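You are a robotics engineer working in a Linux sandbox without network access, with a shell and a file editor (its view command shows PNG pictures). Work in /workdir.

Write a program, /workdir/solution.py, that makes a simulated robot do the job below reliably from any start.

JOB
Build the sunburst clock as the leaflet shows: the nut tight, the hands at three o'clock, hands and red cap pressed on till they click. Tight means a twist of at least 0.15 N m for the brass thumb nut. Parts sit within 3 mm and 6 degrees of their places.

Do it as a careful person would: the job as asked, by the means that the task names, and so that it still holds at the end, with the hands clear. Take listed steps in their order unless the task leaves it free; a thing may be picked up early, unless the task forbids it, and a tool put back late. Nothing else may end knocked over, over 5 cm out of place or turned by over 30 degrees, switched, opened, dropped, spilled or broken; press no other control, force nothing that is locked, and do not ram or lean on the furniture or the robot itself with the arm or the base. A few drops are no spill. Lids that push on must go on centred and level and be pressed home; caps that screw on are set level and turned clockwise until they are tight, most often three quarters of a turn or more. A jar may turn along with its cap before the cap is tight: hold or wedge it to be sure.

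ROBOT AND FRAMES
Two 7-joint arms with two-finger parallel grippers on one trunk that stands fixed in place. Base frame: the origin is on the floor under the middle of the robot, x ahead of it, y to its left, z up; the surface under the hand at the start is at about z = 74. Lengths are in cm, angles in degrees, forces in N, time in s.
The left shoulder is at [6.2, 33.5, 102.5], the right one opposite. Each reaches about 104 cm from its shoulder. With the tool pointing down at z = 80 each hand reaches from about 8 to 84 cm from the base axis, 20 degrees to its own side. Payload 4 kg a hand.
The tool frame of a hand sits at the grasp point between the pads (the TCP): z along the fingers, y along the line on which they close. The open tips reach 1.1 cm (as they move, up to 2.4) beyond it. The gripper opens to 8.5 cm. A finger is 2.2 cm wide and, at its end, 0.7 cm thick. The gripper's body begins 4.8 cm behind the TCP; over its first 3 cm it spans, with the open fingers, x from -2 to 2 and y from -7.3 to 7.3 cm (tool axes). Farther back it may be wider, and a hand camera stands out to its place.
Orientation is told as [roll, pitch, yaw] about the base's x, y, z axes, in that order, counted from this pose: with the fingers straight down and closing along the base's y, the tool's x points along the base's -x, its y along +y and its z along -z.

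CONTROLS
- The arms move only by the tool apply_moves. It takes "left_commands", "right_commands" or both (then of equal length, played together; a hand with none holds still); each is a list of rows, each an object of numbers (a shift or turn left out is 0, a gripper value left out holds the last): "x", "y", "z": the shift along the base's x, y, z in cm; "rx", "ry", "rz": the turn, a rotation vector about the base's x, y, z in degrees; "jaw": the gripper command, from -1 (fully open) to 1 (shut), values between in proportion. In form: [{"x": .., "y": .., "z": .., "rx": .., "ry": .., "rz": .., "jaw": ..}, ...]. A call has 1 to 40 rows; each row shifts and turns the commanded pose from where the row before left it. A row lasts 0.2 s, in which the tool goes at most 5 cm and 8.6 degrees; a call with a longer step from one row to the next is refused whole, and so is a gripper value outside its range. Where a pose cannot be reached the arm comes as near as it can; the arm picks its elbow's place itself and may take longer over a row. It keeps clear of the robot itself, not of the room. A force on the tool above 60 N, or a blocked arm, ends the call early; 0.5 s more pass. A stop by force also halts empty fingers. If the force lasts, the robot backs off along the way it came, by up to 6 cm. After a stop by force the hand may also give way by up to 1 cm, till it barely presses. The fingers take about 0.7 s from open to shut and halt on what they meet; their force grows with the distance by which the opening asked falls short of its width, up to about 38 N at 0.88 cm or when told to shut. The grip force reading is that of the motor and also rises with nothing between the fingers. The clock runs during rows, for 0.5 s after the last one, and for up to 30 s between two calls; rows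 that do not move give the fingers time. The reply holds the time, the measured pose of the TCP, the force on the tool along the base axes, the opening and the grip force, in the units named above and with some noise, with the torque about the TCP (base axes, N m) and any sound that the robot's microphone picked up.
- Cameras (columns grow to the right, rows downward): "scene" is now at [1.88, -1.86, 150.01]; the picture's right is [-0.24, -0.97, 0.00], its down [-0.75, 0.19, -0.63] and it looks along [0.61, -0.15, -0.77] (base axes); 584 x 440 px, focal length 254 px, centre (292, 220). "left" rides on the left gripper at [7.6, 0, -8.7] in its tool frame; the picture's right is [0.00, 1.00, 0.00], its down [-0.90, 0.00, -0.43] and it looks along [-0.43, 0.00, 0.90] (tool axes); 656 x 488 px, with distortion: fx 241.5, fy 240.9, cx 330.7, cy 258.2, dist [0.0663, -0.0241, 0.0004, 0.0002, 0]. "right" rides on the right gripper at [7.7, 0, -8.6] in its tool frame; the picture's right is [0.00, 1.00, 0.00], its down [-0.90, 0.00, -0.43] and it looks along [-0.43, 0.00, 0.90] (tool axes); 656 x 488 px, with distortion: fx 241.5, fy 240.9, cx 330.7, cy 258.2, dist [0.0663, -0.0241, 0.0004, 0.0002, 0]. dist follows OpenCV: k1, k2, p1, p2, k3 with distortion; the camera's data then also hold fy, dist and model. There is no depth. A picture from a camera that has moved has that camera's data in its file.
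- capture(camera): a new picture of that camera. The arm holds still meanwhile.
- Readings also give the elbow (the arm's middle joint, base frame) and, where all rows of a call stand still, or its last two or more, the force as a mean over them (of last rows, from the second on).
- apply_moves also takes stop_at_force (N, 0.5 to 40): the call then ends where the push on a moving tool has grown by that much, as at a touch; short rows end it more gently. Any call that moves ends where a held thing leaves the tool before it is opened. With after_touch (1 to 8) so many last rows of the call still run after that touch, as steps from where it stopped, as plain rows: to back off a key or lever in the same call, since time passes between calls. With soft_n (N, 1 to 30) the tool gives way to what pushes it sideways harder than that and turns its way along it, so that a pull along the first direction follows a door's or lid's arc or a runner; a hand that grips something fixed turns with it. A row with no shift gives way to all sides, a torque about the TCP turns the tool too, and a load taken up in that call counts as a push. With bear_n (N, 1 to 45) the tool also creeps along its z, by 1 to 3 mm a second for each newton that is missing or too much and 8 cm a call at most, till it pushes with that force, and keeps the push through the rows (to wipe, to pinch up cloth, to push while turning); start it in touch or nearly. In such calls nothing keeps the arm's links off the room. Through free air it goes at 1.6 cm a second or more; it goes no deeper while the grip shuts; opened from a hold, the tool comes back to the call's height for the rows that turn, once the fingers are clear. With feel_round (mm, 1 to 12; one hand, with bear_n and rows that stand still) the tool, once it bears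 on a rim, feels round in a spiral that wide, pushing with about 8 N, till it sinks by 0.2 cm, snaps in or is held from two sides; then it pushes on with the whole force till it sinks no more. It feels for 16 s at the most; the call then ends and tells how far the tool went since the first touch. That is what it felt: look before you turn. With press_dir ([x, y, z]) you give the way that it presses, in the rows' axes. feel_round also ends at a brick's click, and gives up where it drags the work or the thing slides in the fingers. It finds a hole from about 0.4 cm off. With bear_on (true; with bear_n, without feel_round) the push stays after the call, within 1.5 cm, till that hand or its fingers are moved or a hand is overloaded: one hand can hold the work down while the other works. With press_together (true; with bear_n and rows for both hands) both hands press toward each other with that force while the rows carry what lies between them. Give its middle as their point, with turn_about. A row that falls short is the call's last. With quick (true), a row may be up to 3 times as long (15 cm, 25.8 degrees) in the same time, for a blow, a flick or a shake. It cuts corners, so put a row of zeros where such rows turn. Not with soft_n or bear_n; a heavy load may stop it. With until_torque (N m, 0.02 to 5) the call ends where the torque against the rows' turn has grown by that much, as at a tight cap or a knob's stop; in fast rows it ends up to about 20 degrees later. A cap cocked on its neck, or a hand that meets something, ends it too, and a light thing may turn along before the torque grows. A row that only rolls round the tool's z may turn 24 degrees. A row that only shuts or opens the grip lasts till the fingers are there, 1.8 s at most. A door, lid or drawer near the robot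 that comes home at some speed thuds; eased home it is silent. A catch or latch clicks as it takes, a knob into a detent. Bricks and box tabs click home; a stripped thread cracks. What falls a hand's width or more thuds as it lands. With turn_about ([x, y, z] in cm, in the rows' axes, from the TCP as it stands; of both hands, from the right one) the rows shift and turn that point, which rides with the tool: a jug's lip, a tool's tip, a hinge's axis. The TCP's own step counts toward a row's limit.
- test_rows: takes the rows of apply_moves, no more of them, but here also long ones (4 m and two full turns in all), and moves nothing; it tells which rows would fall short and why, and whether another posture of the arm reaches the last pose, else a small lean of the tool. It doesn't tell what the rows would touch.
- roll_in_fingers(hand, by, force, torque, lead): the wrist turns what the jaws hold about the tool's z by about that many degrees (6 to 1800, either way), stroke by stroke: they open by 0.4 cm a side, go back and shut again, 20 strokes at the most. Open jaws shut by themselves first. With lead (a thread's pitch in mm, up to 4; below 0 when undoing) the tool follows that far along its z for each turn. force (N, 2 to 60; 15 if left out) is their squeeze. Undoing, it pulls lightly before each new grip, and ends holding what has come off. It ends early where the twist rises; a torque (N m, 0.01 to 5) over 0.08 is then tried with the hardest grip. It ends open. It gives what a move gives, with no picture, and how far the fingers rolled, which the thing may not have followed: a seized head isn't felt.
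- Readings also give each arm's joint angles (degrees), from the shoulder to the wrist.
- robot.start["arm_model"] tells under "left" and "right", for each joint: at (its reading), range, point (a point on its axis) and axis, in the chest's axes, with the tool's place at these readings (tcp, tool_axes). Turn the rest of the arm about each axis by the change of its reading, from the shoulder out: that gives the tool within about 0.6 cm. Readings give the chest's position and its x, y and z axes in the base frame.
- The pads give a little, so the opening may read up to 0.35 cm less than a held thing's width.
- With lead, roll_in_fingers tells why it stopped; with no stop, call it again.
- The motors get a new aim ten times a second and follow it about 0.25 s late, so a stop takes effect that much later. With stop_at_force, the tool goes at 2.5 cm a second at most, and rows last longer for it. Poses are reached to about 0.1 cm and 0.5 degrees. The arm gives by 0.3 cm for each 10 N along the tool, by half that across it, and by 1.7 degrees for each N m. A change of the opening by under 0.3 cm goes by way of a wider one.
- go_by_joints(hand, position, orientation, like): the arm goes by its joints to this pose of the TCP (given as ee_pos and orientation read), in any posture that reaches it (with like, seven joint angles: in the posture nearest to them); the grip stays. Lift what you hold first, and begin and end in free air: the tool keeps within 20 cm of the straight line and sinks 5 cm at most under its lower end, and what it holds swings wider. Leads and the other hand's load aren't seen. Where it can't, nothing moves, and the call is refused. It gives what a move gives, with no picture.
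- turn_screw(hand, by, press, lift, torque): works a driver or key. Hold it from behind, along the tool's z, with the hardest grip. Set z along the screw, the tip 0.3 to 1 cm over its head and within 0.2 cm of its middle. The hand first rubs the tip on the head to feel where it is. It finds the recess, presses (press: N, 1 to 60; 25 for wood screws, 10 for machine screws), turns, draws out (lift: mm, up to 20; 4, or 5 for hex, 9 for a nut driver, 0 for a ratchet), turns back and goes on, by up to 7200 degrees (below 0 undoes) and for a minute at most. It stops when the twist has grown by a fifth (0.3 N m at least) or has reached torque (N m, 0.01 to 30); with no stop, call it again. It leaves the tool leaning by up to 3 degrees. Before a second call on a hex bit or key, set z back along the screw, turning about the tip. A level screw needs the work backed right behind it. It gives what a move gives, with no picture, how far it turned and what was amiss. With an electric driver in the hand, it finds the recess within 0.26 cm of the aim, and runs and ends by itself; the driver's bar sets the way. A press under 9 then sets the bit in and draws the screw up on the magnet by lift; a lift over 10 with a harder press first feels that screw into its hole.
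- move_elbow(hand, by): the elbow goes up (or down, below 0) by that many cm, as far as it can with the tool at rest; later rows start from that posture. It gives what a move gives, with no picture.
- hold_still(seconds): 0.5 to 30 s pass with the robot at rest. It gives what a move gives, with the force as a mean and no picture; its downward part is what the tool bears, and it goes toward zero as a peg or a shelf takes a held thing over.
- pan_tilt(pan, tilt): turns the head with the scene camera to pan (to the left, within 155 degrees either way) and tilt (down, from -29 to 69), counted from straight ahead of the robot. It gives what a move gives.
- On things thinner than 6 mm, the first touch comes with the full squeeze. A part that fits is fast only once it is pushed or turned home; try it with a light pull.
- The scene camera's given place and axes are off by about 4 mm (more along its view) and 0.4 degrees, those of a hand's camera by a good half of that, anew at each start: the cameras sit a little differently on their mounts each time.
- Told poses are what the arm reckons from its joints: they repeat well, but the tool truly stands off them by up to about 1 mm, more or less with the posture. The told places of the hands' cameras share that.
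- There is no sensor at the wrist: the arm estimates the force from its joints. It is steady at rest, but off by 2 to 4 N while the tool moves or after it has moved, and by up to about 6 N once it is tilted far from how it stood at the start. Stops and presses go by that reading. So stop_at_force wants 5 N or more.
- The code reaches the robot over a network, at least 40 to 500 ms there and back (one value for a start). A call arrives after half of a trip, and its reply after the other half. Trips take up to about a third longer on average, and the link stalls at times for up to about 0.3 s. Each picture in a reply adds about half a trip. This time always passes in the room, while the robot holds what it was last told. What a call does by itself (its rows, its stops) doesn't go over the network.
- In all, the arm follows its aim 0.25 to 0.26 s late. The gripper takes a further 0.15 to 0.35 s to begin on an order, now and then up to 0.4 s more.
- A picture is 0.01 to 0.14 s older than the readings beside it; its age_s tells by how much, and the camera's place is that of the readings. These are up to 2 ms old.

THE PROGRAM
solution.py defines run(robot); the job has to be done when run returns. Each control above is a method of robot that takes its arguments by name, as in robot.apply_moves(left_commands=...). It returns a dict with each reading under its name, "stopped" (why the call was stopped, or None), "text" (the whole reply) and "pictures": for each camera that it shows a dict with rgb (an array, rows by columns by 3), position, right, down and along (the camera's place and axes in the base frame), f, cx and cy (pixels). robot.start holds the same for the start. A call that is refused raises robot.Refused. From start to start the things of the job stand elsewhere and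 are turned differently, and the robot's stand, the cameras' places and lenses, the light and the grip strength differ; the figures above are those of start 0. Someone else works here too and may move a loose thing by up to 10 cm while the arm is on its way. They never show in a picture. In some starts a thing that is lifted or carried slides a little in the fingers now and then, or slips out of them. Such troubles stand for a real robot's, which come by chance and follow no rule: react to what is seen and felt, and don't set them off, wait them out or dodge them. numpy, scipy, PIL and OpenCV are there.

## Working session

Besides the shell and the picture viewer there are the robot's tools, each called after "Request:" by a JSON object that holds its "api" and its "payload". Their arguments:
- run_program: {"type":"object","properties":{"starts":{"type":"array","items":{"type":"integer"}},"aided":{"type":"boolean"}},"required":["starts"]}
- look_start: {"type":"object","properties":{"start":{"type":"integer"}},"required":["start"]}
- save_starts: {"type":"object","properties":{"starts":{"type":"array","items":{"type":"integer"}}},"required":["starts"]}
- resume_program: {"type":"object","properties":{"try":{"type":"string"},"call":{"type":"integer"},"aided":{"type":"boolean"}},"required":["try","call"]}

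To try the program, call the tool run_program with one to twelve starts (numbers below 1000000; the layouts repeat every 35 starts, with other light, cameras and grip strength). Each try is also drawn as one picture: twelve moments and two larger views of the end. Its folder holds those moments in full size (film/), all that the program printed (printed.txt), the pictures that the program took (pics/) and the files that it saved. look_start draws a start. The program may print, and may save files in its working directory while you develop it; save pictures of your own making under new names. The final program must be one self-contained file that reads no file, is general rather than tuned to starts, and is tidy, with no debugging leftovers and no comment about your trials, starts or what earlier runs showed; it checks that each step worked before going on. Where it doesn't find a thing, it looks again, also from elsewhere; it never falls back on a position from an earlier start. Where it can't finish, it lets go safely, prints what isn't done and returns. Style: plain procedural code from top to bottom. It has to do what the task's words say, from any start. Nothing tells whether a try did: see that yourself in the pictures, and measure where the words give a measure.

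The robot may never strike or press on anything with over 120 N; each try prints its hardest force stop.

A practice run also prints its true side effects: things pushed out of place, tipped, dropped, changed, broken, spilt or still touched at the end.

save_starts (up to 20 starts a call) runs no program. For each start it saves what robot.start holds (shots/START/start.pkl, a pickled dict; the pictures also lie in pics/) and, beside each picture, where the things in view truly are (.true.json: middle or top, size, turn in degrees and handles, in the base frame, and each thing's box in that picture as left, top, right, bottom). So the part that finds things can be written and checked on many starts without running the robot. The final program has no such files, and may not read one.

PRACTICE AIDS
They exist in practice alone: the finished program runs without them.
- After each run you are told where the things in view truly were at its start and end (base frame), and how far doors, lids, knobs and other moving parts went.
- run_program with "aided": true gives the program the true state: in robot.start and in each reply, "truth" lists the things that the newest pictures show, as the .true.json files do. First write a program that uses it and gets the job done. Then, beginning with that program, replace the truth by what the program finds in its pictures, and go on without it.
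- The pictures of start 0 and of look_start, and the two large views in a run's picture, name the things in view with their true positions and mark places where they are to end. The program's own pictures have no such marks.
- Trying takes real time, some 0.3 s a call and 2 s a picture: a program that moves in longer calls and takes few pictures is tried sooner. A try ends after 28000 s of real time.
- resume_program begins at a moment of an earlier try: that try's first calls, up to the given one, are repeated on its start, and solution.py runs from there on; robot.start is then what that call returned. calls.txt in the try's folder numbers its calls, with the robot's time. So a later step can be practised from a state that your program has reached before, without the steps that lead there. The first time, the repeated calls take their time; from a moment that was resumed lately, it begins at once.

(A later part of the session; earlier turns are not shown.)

```bash
cd /workdir; ls; ls dev runs; cat dev/cam.py; cat dev/base2.py; cat solution.py
```

```text
dev
pics
runs
shots
solution.py
start0
dev:
a.png
b.png
base.py
base2.py
cam.py
mont.py
scenes0.png
scenes1.png
scenes2.png
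t1.py
t2.py
t3.py
t4.py
tab.py
tab.txt

runs:
002_start1
004_start3
005_start3
006_start3
007_start14
008_start14
009_start14
010_start14
import numpy as np, cv2, json
from scipy.spatial.transform import Rotation as Rot
from scipy.optimize import least_squares
from scipy import ndimage as ndi
def load(path):
    d=json.load(open(path.replace('.png','.json'))); d['rgb']=cv2.imread(path)[:,:,::-1].copy(); return d
def mkcam(p):
    R=np.array([p['right'],p['down'],p['along']],float); u,_,v=np.linalg.svd(R)
    return dict(C=np.array(p['position'],float),R=u@v,f=np.array([p['f'],p.get('fy',p['f'])]),c=np.array([p['cx'],p['cy']]),k=np.array(p.get('dist',np.zeros(5)),float),rgb=p['rgb'])
def distort(k,x,y):
    r2=x*x+y*y; g=1+r2*(k[0]+r2*(k[1]+r2*k[4]))
    return x*g+2*k[2]*x*y+k[3]*(r2+2*x*x), y*g+k[2]*(r2+2*y*y)+2*k[3]*x*y
def project(c,X):
    q=(np.asarray(X,float)-c['C'])@c['R'].T
    z=np.maximum(q[...,2],1e-3); x=q[...,0]/z; y=q[...,1]/z
    bad=x*x+y*y>3.0
    u=np.stack(distort(c['k'],np.clip(x,-2,2),np.clip(y,-2,2)),-1)*c['f']+c['c']
    return np.where(bad[...,None],-1e4,u)
def rays(c,uv):
    t=(np.asarray(uv,float)-c['c'])/c['f']; x,y=t[...,0].copy(),t[...,1].copy()
    for _ in range(8):
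        a,b=distort(c['k'],x,y); x+=t[...,0]-a; y+=t[...,1]-b
    return np.stack([x,y,np.ones_like(x)],-1)@c['R']
def onplane(c,uv,z):
    d=rays(c,uv); return c['C']+d*((z-c['C'][2])/d[...,2])[...,None]
def sample(img,uv):
    s=uv.shape[:-1]; m=uv.reshape(s[0],-1,2).astype(np.float32)
    o=cv2.remap(img,m[...,0],m[...,1],cv2.INTER_CUBIC,borderMode=cv2.BORDER_CONSTANT)
    return o.reshape(s+img.shape[2:])
def moved(c,v):
    d=dict(c); d['C']=c['C']+np.asarray(v[:3])@c['R']; d['R']=Rot.from_rotvec(v[3:6]).as_matrix()@c['R']; return d
def topview(c,cen,z,half,res,yaw=0):
    t=np.arange(-half,half+res/2,res); a,b=np.meshgrid(t,-t)
    ca,sa=np.cos(np.radians(yaw)),np.sin(np.radians(yaw))
    X=np.stack([cen[0]+ca*a-sa*b,cen[1]+sa*a+ca*b,np.full_like(a,z)],-1)
    return sample(c['rgb'],project(c,X))
def board_to_base(B,xy,z=74.8):
    xy=np.asarray(xy,float); ca,sa=np.cos(B[2]),np.sin(B[2])
    return np.stack([B[0]+ca*xy[...,0]-sa*xy[...,1],B[1]+sa*xy[...,0]+ca*xy[...,1],np.full(xy.shape[:-1],z)],-1)
def grid_marks(c,B,reach):
    """points measured on the grid lines: pixel, model point, model normal"""
    gx,gy=np.meshgrid(np.arange(-40,41,2.),np.arange(-14,15,2.))
    a=np.c_[gx.ravel(),gy.ravel(),np.ones(gx.size),np.zeros(gx.size)]
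    gx,gy=np.meshgrid(np.arange(-39,40,2.),np.arange(-15,16,2.))
    b=np.c_[gx.ravel(),gy.ravel(),np.zeros(gx.size),np.ones(gx.size)]
    m=np.r_[a,b]; P=board_to_base(B,m[:,:2]); N=board_to_base(B,m[:,:2]+m[:,2:])-P
    u=project(c,P); h,w=c['rgb'].shape[:2]
    scale=np.linalg.norm(project(c,P+0.1*N)-u,axis=1)*10
    ok=(u>8).all(1)&(u[:,0]<w-8)&(u[:,1]<h-8)&(scale>5)
    P,N,scale=P[ok],N[ok],scale[ok]; T=np.c_[-N[:,1],N[:,0],N[:,2]]
    s=np.arange(-0.9,0.901,0.03); t=np.linspace(-0.7,0.7,9)
    X=P[:,None,None]+N[:,None,None]*s[None,:,None,None]+T[:,None,None]*t[None,None,:,None]
    px=sample(c['rgb'].astype(np.float32),project(c,X))
    prof=np.log(np.maximum(px[...,:2].sum(-1),5)).mean(2)
    blue=((px[...,2]-px[...,0])>0.12*px[...,2]+3).mean(2)
    r=ndi.gaussian_filter1d(prof,1.5,axis=1)-ndi.gaussian_filter1d(prof,6,axis=1,mode='nearest')
    r2=np.where((np.abs(s)<=reach)&(ndi.minimum_filter1d(blue,15,axis=1)>0.8),r,-1)
    i=np.clip(r2.argmax(1),1,len(s)-2); k=np.arange(len(i))
    l,mid,rr=r[k,i-1],r[k,i],r[k,i+1]
    ok=(r2[k,i]>0.015)&(mid>=l)&(mid>=rr)
    off=s[i]+0.03*0.5*(l-rr)/np.minimum(l-2*mid+rr,-1e-9)
    return project(c,(P+N*off[:,None])[ok]),P[ok],N[ok],scale[ok]
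def grid_fit(c,B):
    for reach in (0.7,0.25,0.15):
        u,P,N,sc=grid_marks(c,B,reach)
        f=lambda v:((onplane(moved(c,v),u,74.8)-P)*N).sum(1)*sc
        o=least_squares(f,np.zeros(6),loss='cauchy',f_scale=reach*2,x_scale=[1,1,1,.05,.05,.05])
        c=moved(c,o.x)
    return c,len(u),np.median(np.abs(o.fun)),(u,P,N,sc)
def sideview(c,cen,z0,z1,half,res):
    d=np.array(cen[:2])-c['C'][:2]; d/=np.linalg.norm(d); r=np.array([d[1],-d[0]])
    a,z=np.meshgrid(np.arange(-half,half+res/2,res),np.arange(z1,z0-res/2,-res))
    return sample(c['rgb'],project(c,np.stack([cen[0]+r[0]*a,cen[1]+r[1]*a,z],-1)))
def ruled(im,res,x0,y0,step=0.5):
    im=im.copy()
    for v in np.arange(np.ceil(x0/step)*step,x0+im.shape[1]*res,step):
        i=min(int(round((v-x0)/res)),im.shape[1]-1); im[::6,i]=(255,0,0); cv2.putText(im,f'{v:.1f}',(i,12),0,0.35,(255,255,0))
    for v in np.arange(np.floor(y0/step)*step,y0-im.shape[0]*res,-step):
        i=min(int(round((y0-v)/res)),im.shape[0]-1); im[i,::6]=(255,0,0); cv2.putText(im,f'{v:.1f}',(0,i),0,0.35,(255,255,0))
    return im
import numpy as np, cv2, pickle
from scipy.spatial.transform import Rotation as Rot
DOWN = np.diag([-1.0, 1.0, -1.0])
class S: pass
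def rot_of(o):
    return Rot.from_euler('xyz', o, degrees=True).as_matrix() @ DOWN
def init(robot,h):
    S.robot=robot; S.r=robot.start if h+'_ee_pos' in robot.start else robot.hold_still(seconds=0.5); S.h=h; sync(); S.truth={}; upd(S.r)
def upd(r):
    for t in r.get('truth',[]): S.truth[t['name']]=t
def sync():
    S.p=np.array(S.r[S.h+'_ee_pos']); S.R=rot_of(S.r[S.h+'_orientation']); y=S.r[S.h+'_orientation'][2]
    S.yaw=y if not hasattr(S,'yaw') else S.yaw+(y-S.yaw+180)%360-180
def show(tag):
    r=S.r;h=S.h
    known={h+'_'+k for k in ('ee_pos','orientation','force','moment','grip_width','gripper_force','joint angles','elbow')}
    extra={k:v for k,v in r.items() if k not in known and not k.startswith(('left_','right_','chest','head','left joints','right joints')) and k not in('text','truth','pictures','t') and v is not None}
    print(tag,r[h+'_ee_pos'],r[h+'_orientation'],'F',r[h+'_force'],'M',r[h+'_moment'],'w',r[h+'_grip_width'],r[h+'_gripper_force'],'q7',r[h+'_joint angles'][6],'t',r['t'],extra)
def send(rows,tag='',**k):
    S.r=S.robot.apply_moves(**{S.h+'_commands':rows},**k); upd(S.r); show(tag)
def go(p,yaw=None,step=4.0,jaw=None,**k):
    yaw=S.yaw if yaw is None else yaw
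    p=np.array(p,float); n=max(1,int(np.ceil(max(np.linalg.norm(p-S.p)/step,abs(yaw-S.yaw)/8))))
    rows=[];R=S.R;P=S.p.copy()
    for i in range(1,n+1):
        R1=rot_of([0,0,S.yaw+(yaw-S.yaw)*i/n]); w=np.round(Rot.from_matrix(R1@R.T).as_rotvec(degrees=True),2); R=Rot.from_rotvec(w,degrees=True).as_matrix()@R; d=np.round(S.p+(p-S.p)*i/n-P,2); P=P+d
        row=dict(zip(('x','y','z','rx','ry','rz'),map(float,np.r_[d,w])))
        if jaw is not None: row['jaw']=jaw
        rows.append(row)
    S.p,S.R,S.yaw=P,R,yaw
    while rows:
        send(rows[:40],f'go {np.round(p,2)} {yaw:.0f}',**k); rows=rows[40:]
        if S.r['stopped']: sync(); break
def jaw(w): send([{'jaw':1-w/4.25}],'jaw')
def cap(tag,name=None):
    r=S.robot.capture(camera=S.h); upd(r)
    t=S.truth.get(name); print('PIC',tag,t and (t['centre'],t['yaw'],t['tilt']))
import numpy as np, cv2, pickle
from scipy.spatial.transform import Rotation as Rot
DOWN = np.diag([-1.0, 1.0, -1.0])
class S: pass
def rot_of(o):
    return Rot.from_euler('xyz', o, degrees=True).as_matrix() @ DOWN
def init(robot,h):
    S.robot=robot; S.r=robot.start if h+'_ee_pos' in robot.start else robot.hold_still(seconds=0.5); S.h=h; sync(); S.truth={}; upd(S.r)
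def upd(r):
    for t in r.get('truth',[]): S.truth[t['name']]=t
def sync():
    S.p=np.array(S.r[S.h+'_ee_pos']); S.R=rot_of(S.r[S.h+'_orientation']); y=S.r[S.h+'_orientation'][2]
    S.yaw=y if not hasattr(S,'yaw') else S.yaw+(y-S.yaw+180)%360-180
def show(tag):
    r=S.r;h=S.h
    known={h+'_'+k for k in ('ee_pos','orientation','force','moment','grip_width','gripper_force','joint angles','elbow')}
    extra={k:v for k,v in r.items() if k not in known and not k.startswith(('left_','right_','chest','head','left joints','right joints')) and k not in('text','truth','pictures','t') and v is not None}
    print(tag,r[h+'_ee_pos'],r[h+'_orientation'],'F',r[h+'_force'],'M',r[h+'_moment'],'w',r[h+'_grip_width'],r[h+'_gripper_force'],'q7',r[h+'_joint angles'][6],'t',r['t'],extra)
def send(rows,tag='',**k):
    S.r=S.robot.apply_moves(**{S.h+'_commands':rows},**k); upd(S.r); show(tag)
def go(p,yaw=None,step=4.0,jaw=None,**k):
    yaw=S.yaw if yaw is None else yaw
    p=np.array(p,float); n=max(1,int(np.ceil(max(np.linalg.norm(p-S.p)/step,abs(yaw-S.yaw)/8))))
    rows=[];R=S.R;P=S.p.copy()
    for i in range(1,n+1):
        R1=rot_of([0,0,S.yaw+(yaw-S.yaw)*i/n]); w=np.round(Rot.from_matrix(R1@R.T).as_rotvec(degrees=True),2); R=Rot.from_rotvec(w,degrees=True).as_matrix()@R; d=np.round(S.p+(p-S.p)*i/n-P,2); P=P+d
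        row=dict(zip(('x','y','z','rx','ry','rz'),map(float,np.r_[d,w])))
        if jaw is not None: row['jaw']=jaw
        rows.append(row)
    S.p,S.R,S.yaw=P,R,yaw
    while rows:
        send(rows[:40],f'go {np.round(p,2)} {yaw:.0f}',**k); rows=rows[40:]
        if S.r['stopped']: sync(); break
def jaw(w): send([{'jaw':1-w/4.25}],'jaw')
def cap(tag,name=None):
    r=S.robot.capture(camera=S.h); upd(r)
    t=S.truth.get(name); print('PIC',tag,t and (t['centre'],t['yaw'],t['tilt']))
def u(a): return np.array([np.cos(np.radians(a)),np.sin(np.radians(a))])
def yawfit(y): return (y+300)%360-300
def run(robot):
    init(robot,'left'); S.yaw=yawfit(S.yaw)
    jaw(3.5); go([*S.p[:2],88]); go([55,30,92],-90); cap('all')
    M=np.array([62.47,40.03])
    for name,off,da,final,seat in (('short hour hand',1.4,0,-91,79.35),('long minute hand',2.25,90,-1,80.3),('red shaft cap',0,0,-90,81.15)):
        t=S.truth[name]; a=t['yaw']+da; c=np.array(t['centre'][:2])-off*u(a); z=77.35
        g=yawfit(a+180) if off else -90; f=yawfit(final+180) if off else -90
        go([*S.p[:2],88]); go([*c,88],g,jaw=0.35); go([*c,80]); cap('above',name); go([*c,z]); jaw(0); cap('grip',name); go([*c,80]); cap('lifted',name); go([*c,85]); go([*M,85],f); cap('hover',name)
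        go([*M,z+seat-74.8+0.9],step=0.25,stop_at_force=8); cap('down',name)
        for i in range(20):
            go(S.p+[0,0,-0.1]); 
            if i%3==2: cap('press',name)
            if S.r['left_force'][2]>25: break
        cap('pressed',name); print(S.r['text'])
        go(S.p+[0,0,0.6]); jaw(2.6); go([*S.p[:2],86]); cap('after',name)
    go([60,36,84],-45); cap('end')
```

```bash
cd /workdir; cat dev/tab.py; python3 dev/tab.py | head -80; cat shots/0/pics/000_scene.true.json | head -80; cat dev/mont.py
```

```text
import json,pickle,numpy as np
names=['clock movement','gold sunburst','marble clock face','purple spacer ring','brass thumb nut','short hour hand','long minute hand','red shaft cap','clock leaflet','blue project board']
for s in range(35):
    T={}
    for c in ['scene','left','right']:
        for t in json.load(open(f'shots/{s}/pics/000_{c}.true.json'))['things']: T[t['name']]=t
    d=pickle.load(open(f'shots/{s}/start.pkl','rb'))
    out=f"{s:2d} "
    for n in names:
        if n in T:
            t=T[n]
            if n in ('clock movement',): out+=f"mv({t['centre'][0]:.0f},{t['centre'][1]:.0f},{t['centre'][2]:.0f};{t['yaw']:.0f}) "
            elif n in('clock leaflet','blue project board'): pass
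            else: out+=f"{n.split()[1][:3]}({t['centre'][0]:.0f},{t['centre'][1]:.0f}{' T%d'%t['tilt'] if t['tilt'] else ''}) "
        elif n not in('clock leaflet','blue project board'): out+=n.split()[1][:3]+'- '
    print(out,[n for n in T if n not in names])
 0 mv(72,-16,78;-135) sun(96,5) clo(62,-37) spa(46,-19) thu(44,-37) hou(55,-17) min(48,-27) sha(39,-23)  []
 1 mv(68,50,78;-90) sun(68,73) clo(72,36) spa(50,11) thu(63,11) hou(54,31) min(60,22) sha(58,7 T41)  []
 2 mv(72,-16,78;-135) sun(95,10) clo(68,-28) spa(63,-16) thu(44,-46) hou(54,-18) min(45,-19) sha(35,-29)  []
 3 mv(62,40,78;-90) sun(63,61) clo(66,21) spa(76,7) thu(64,8) hou(46,22) min(49,15) sha(58,3)  []
 4 mv(72,-16,78;-135) sun(97,10) clo(60,-30) spa(46,-46) thu(43,-38) hou(52,-12) min(46,-26) sha(38,-28)  []
 5 mv(68,40,78;-90) sun(63,68) clo(75,1) spa(55,3) thu(65,-2) hou(51,26) min(50,17) sha(60,9)  []
 6 mv(72,-16,78;-135) sun(83,2) clo(58,-34) spa(59,-51 T27) thu(40,-40) hou(56,-20) min(48,-21) sha(43,-26)  []
 7 mov- sun(86,-2) clo(63,-32) spa(49,-35) thu(44,-42) hou(54,-16) min(49,-25) sha(39,-33)  []
 8 mov- sun(94,8) clo(57,-48) spa(46,-19) thu(44,-37) hou(54,-10) min(56,-24) sha(47,-27)  []
 9 mv(72,-16,78;-135) sun(95,10) clo(61,-40) spa(46,-31) thu(52,-34) hou(57,-21) min(47,-19) sha(42,-23)  []
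10 mov- sun(90,1) clo(61,-39) spa(58,-22) thu(47,-42) hou(44,-21) min(48,-27) sha(47,-33)  []
11 mv(68,45,78;-90) sun(64,70) clo(77,15) spa(74,40) thu(63,10) hou(58,36) min(51,20) sha(58,10)  []
12 mv(72,-16,78;-135) sun(93,6) clo(67,-31) spa(58,-13) thu(54,-37) hou(62,-19) min(48,-27) sha(44,-25)  []
13 mv(72,-16,78;-135) sun(89,10) clo(59,-34) spa(58,-50) thu(43,-31) hou(54,-12) min(46,-21) sha(34,-32)  []
14 mv(62,40,78;-90) sun(63,62) clo(67,21) spa(50,-0) thu(63,6) hou(47,30) min(48,17) sha(51,9)  []
15 mv(72,-16,78;-135) sun(87,3) clo(61,-35) spa(48,-21) thu(47,-42) hou(64,-17) min(50,-28) sha(38,-26)  []
16 mv(68,50,78;-90) sun(66,81) clo(73,36) spa(70,10) thu(62,15) hou(55,30) min(52,19) sha(54,11)  []
17 mv(62,40,78;-90) sun(61,62) clo(70,21) spa(76,2) thu(59,8) hou(51,27) min(45,16) sha(55,0)  []
18 mov- sun(93,4) clo(61,-35) spa(44,-48 T26) thu(53,-44) hou(58,-16) min(44,-28) sha(37,-33)  []
19 mv(68,50,78;-90) sun(62,76) clo(66,34) spa(64,6) thu(69,16) hou(50,33) min(52,25) sha(59,7)  []
20 mov- sun(62,80) clo(73,42) spa(61,19) thu(67,24) hou(60,33) min(59,26) sha(58,14)  []
21 mov- sun(95,10) clo(63,-32) spa(32,-37 T17) thu(52,-42) hou(51,-14) min(45,-20) sha(41,-37)  []
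22 mv(62,40,78;-90) sun(62,60) clo(69,24) spa(74,-5) thu(67,7) hou(48,29) min(50,8) sha(57,3)  []
23 mov- sun(85,5) clo(60,-30) spa(52,-48) thu(39,-41) hou(54,-15) min(41,-27) sha(35,-28)  []
24 mv(72,-16,78;-135) sun(99,5) clo(66,-30) spa(45,-36) thu(44,-50) hou(49,-17) min(49,-26) sha(47,-31)  []
25 mv(68,45,78;-90) sun(61,76) clo(83,11 T6) spa(50,9) thu(63,6) hou(52,28) min(58,20) sha(59,5)  []
26 mv(62,40,78;-90) sun(63,61) clo(69,23) spa(55,-3 T21) thu(70,-3 T24) hou(56,17) min(51,13) sha(52,4)  []
27 mv(72,-16,78;-135) sun(94,8) clo(58,-32) spa(55,-48) thu(50,-43) hou(49,-16) min(48,-26) sha(39,-33)  []
28 mv(72,45,78;-90) sun(75,68) clo(77,31) spa(66,37) thu(68,12) hou(66,27) min(54,20) sha(61,4)  []
29 mov- sun(86,0) clo(66,-28) spa(36,-42) thu(49,-37) hou(59,-14) min(48,-28) sha(39,-25)  []
30 mv(62,40,78;-90) sun(66,56) clo(70,14) spa(74,-2 T24) thu(56,-1) hou(51,23) min(54,14) sha(51,2)  []
31 mv(68,50,78;-90) sun(67,70) clo(72,36) spa(76,21) thu(64,23) hou(50,37) min(51,27) sha(54,10)  []
32 mv(68,50,78;-90) sun(62,72) clo(72,38) spa(82,25) thu(63,16) hou(50,38) min(57,28) sha(53,17)  []
33 mv(62,40,78;-90) sun(60,69) clo(69,26) spa(65,-4) thu(71,8) hou(54,26) min(46,11) sha(57,4)  []
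34 mv(72,-16,78;-135) sun(82,3) clo(61,-35) spa(59,-50) thu(44,-36) hou(54,-22) min(49,-19) sha(48,-26)  []
{"time_s": 0.0, "things": [{"name": "gold sunburst", "centre": [95.5, 4.6, 75.7], "size": [22.0, 22.0, 1.7], "yaw": -52.0, "tilt": 0, "foot_top_z": [74.8, 76.5], "box": [206, 159, 249, 186]}, {"name": "marble clock face", "centre": [62.1, -37.1, 75.7], "size": [12.8, 12.8, 1.7], "yaw": 148.0, "tilt": 0, "foot_top_z": [74.8, 76.5], "box": [326, 195, 359, 221]}, {"name": "purple spacer ring", "centre": [45.7, -18.7, 75.2], "size": [3.2, 3.2, 0.8], "yaw": -41.0, "tilt": 0, "foot_top_z": [74.8, 75.6], "box": [304, 248, 314, 257]}, {"name": "brass thumb nut", "centre": [44.1, -36.9, 75.2], "size": [2.4, 2.4, 0.9], "yaw": 71.0, "tilt": 0, "foot_top_z": [74.8, 75.7], "box": [357, 242, 364, 249]}, {"name": "short hour hand", "centre": [54.6, -16.7, 75.2], "size": [4.4, 1.6, 0.8], "yaw": -58.0, "tilt": 0, "foot_top_z": [74.8, 75.6], "box": [292, 230, 301, 238]}, {"name": "long minute hand", "centre": [47.5, -27.1, 75.2], "size": [1.6, 6.1, 0.8], "yaw": -135.0, "tilt": 0, "foot_top_z": [74.8, 75.6], "box": [325, 238, 334, 250]}, {"name": "red shaft cap", "centre": [39.1, -23.3, 75.4], "size": [1.5, 1.5, 1.2], "yaw": -47.0, "tilt": 0, "foot_top_z": [74.8, 76.0]}, {"name": "clock leaflet", "centre": [87.8, -41.2, 87.3], "size": [42.0, 19.3, 26.5], "yaw": -138.0, "tilt": 0, "foot_top_z": [74.0, 100.5], "box": [281, 93, 381, 198]}, {"name": "clock movement", "centre": [72.5, -15.9, 78.3], "size": [5.6, 5.6, 7.0], "yaw": -135.0, "tilt": 0, "foot_top_z": [74.8, 81.7], "box": [275, 187, 293, 204]}, {"name": "blue project board", "centre": [71.1, -14.5, 75.0], "size": [84.0, 33.0, 2.0], "yaw": -135.0, "tilt": 0, "foot_top_z": [74.0, 76.0], "box": [176, 150, 396, 287]}]}import sys
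from PIL import Image
# usage: mont.py out cols scale rot crop files...
out,cols,scale,rot,crop=sys.argv[1],int(sys.argv[2]),float(sys.argv[3]),int(sys.argv[4]),sys.argv[5]
ims=[]
from PIL import ImageDraw
for f in sys.argv[6:]:
    im=Image.open(f).convert('RGB')
    if crop!='-': im=im.crop(tuple(map(int,crop.split(','))))
    im=im.rotate(rot,expand=True)
    im=im.resize((int(im.width*scale),int(im.height*scale)),Image.BICUBIC)
    ImageDraw.Draw(im).text((3,3),f[-40:],fill=(255,255,0)); ims.append(im)
w=max(i.width for i in ims);h=max(i.height for i in ims)
W=Image.new('RGB',(w*cols,h*((len(ims)+cols-1)//cols)))
for k,i in enumerate(ims): W.paste(i,(w*(k%cols),h*(k//cols)))
W.save(out)
```

View /workdir/start0/pics/000_scene.png

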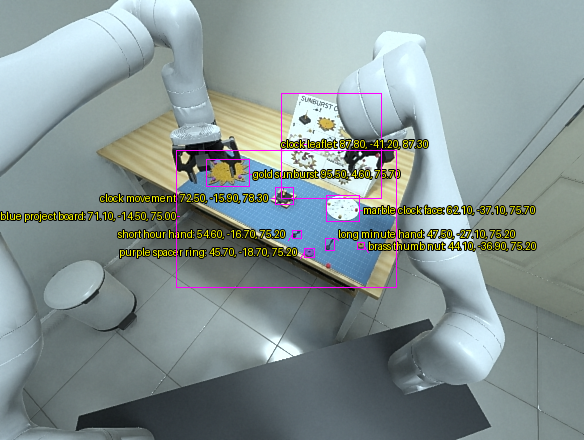

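```bash
cd /workdir; ls runs/010_start14/pics | grep png | tr '\n' ' '; echo; ls runs/004_start3/pics | grep png | tr '\n' ' '; python3 dev/mont.py dev/a.png 3 1 0 - $(for s in 1 2 3 7 8 20; do echo shots/$s/pics/000_scene.png; done)
```

```text
133_left.png 137_left.png 141_left.png 145_left.png 147_left.png 150_left.png 152_left.png 156_left.png 161_left.png 165_left.png 169_left.png 173_left.png 177_left.png 180_left.png 185_left.png 189_left.png 192_left.png 194_left.png 197_left.png 199_left.png 204_left.png 208_left.png 212_left.png 216_left.png 220_left.png 224_left.png 228_left.png 232_left.png 236_left.png 239_left.png 241_left.png 244_left.png 246_left.png 251_left.png 255_left.png 259_left.png 263_left.png 267_left.png 271_left.png 274_left.png 279_left.png 281_left.png 
000_left.png 000_right.png 000_scene.png 002_left.png 004_left.png 007_left.png 010_left.png 012_left.png 015_left.png 017_left.png 020_left.png 024_left.png 026_left.png 029_left.png 031_left.png 034_left.png 036_left.png 038_left.png 041_left.png 043_left.png 045_left.png 048_left.png 
```

View /workdir/dev/a.png

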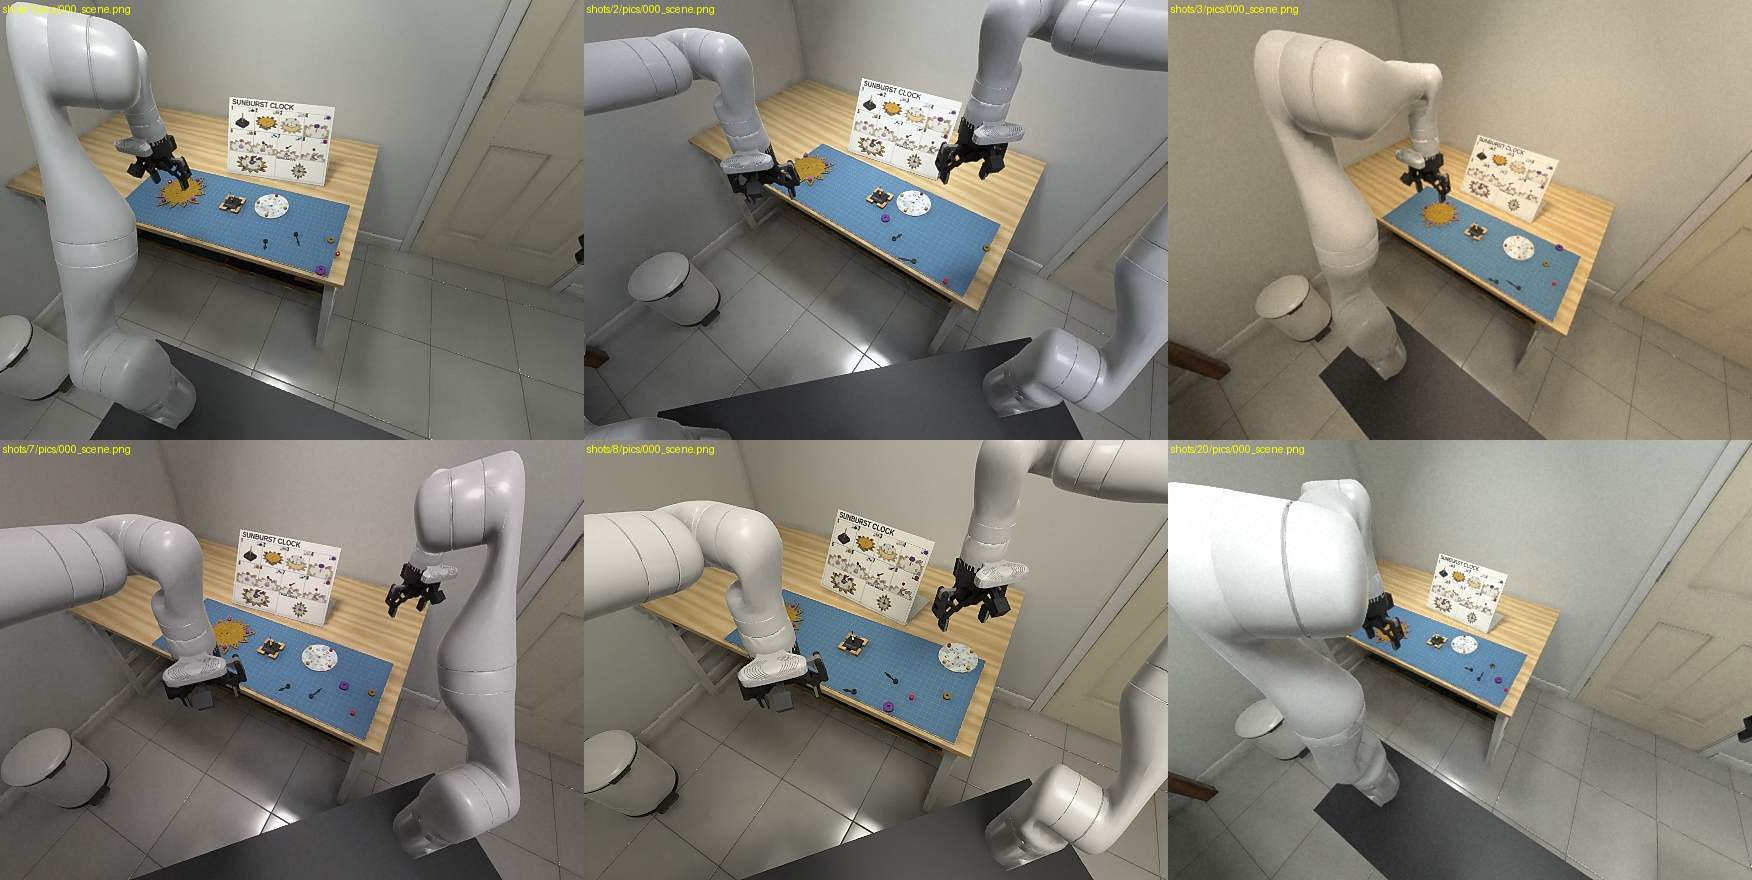

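```bash
cd /workdir; python3 dev/mont.py dev/a.png 3 1 180 - runs/010_start14/pics/{133,137,141,145,147,150,180,241,281}_left.png; python3 dev/mont.py dev/b.png 3 1 180 - runs/004_start3/pics/{002,007,012,020,024,029,034,038,045}_left.png
```

```text
(no output)
```

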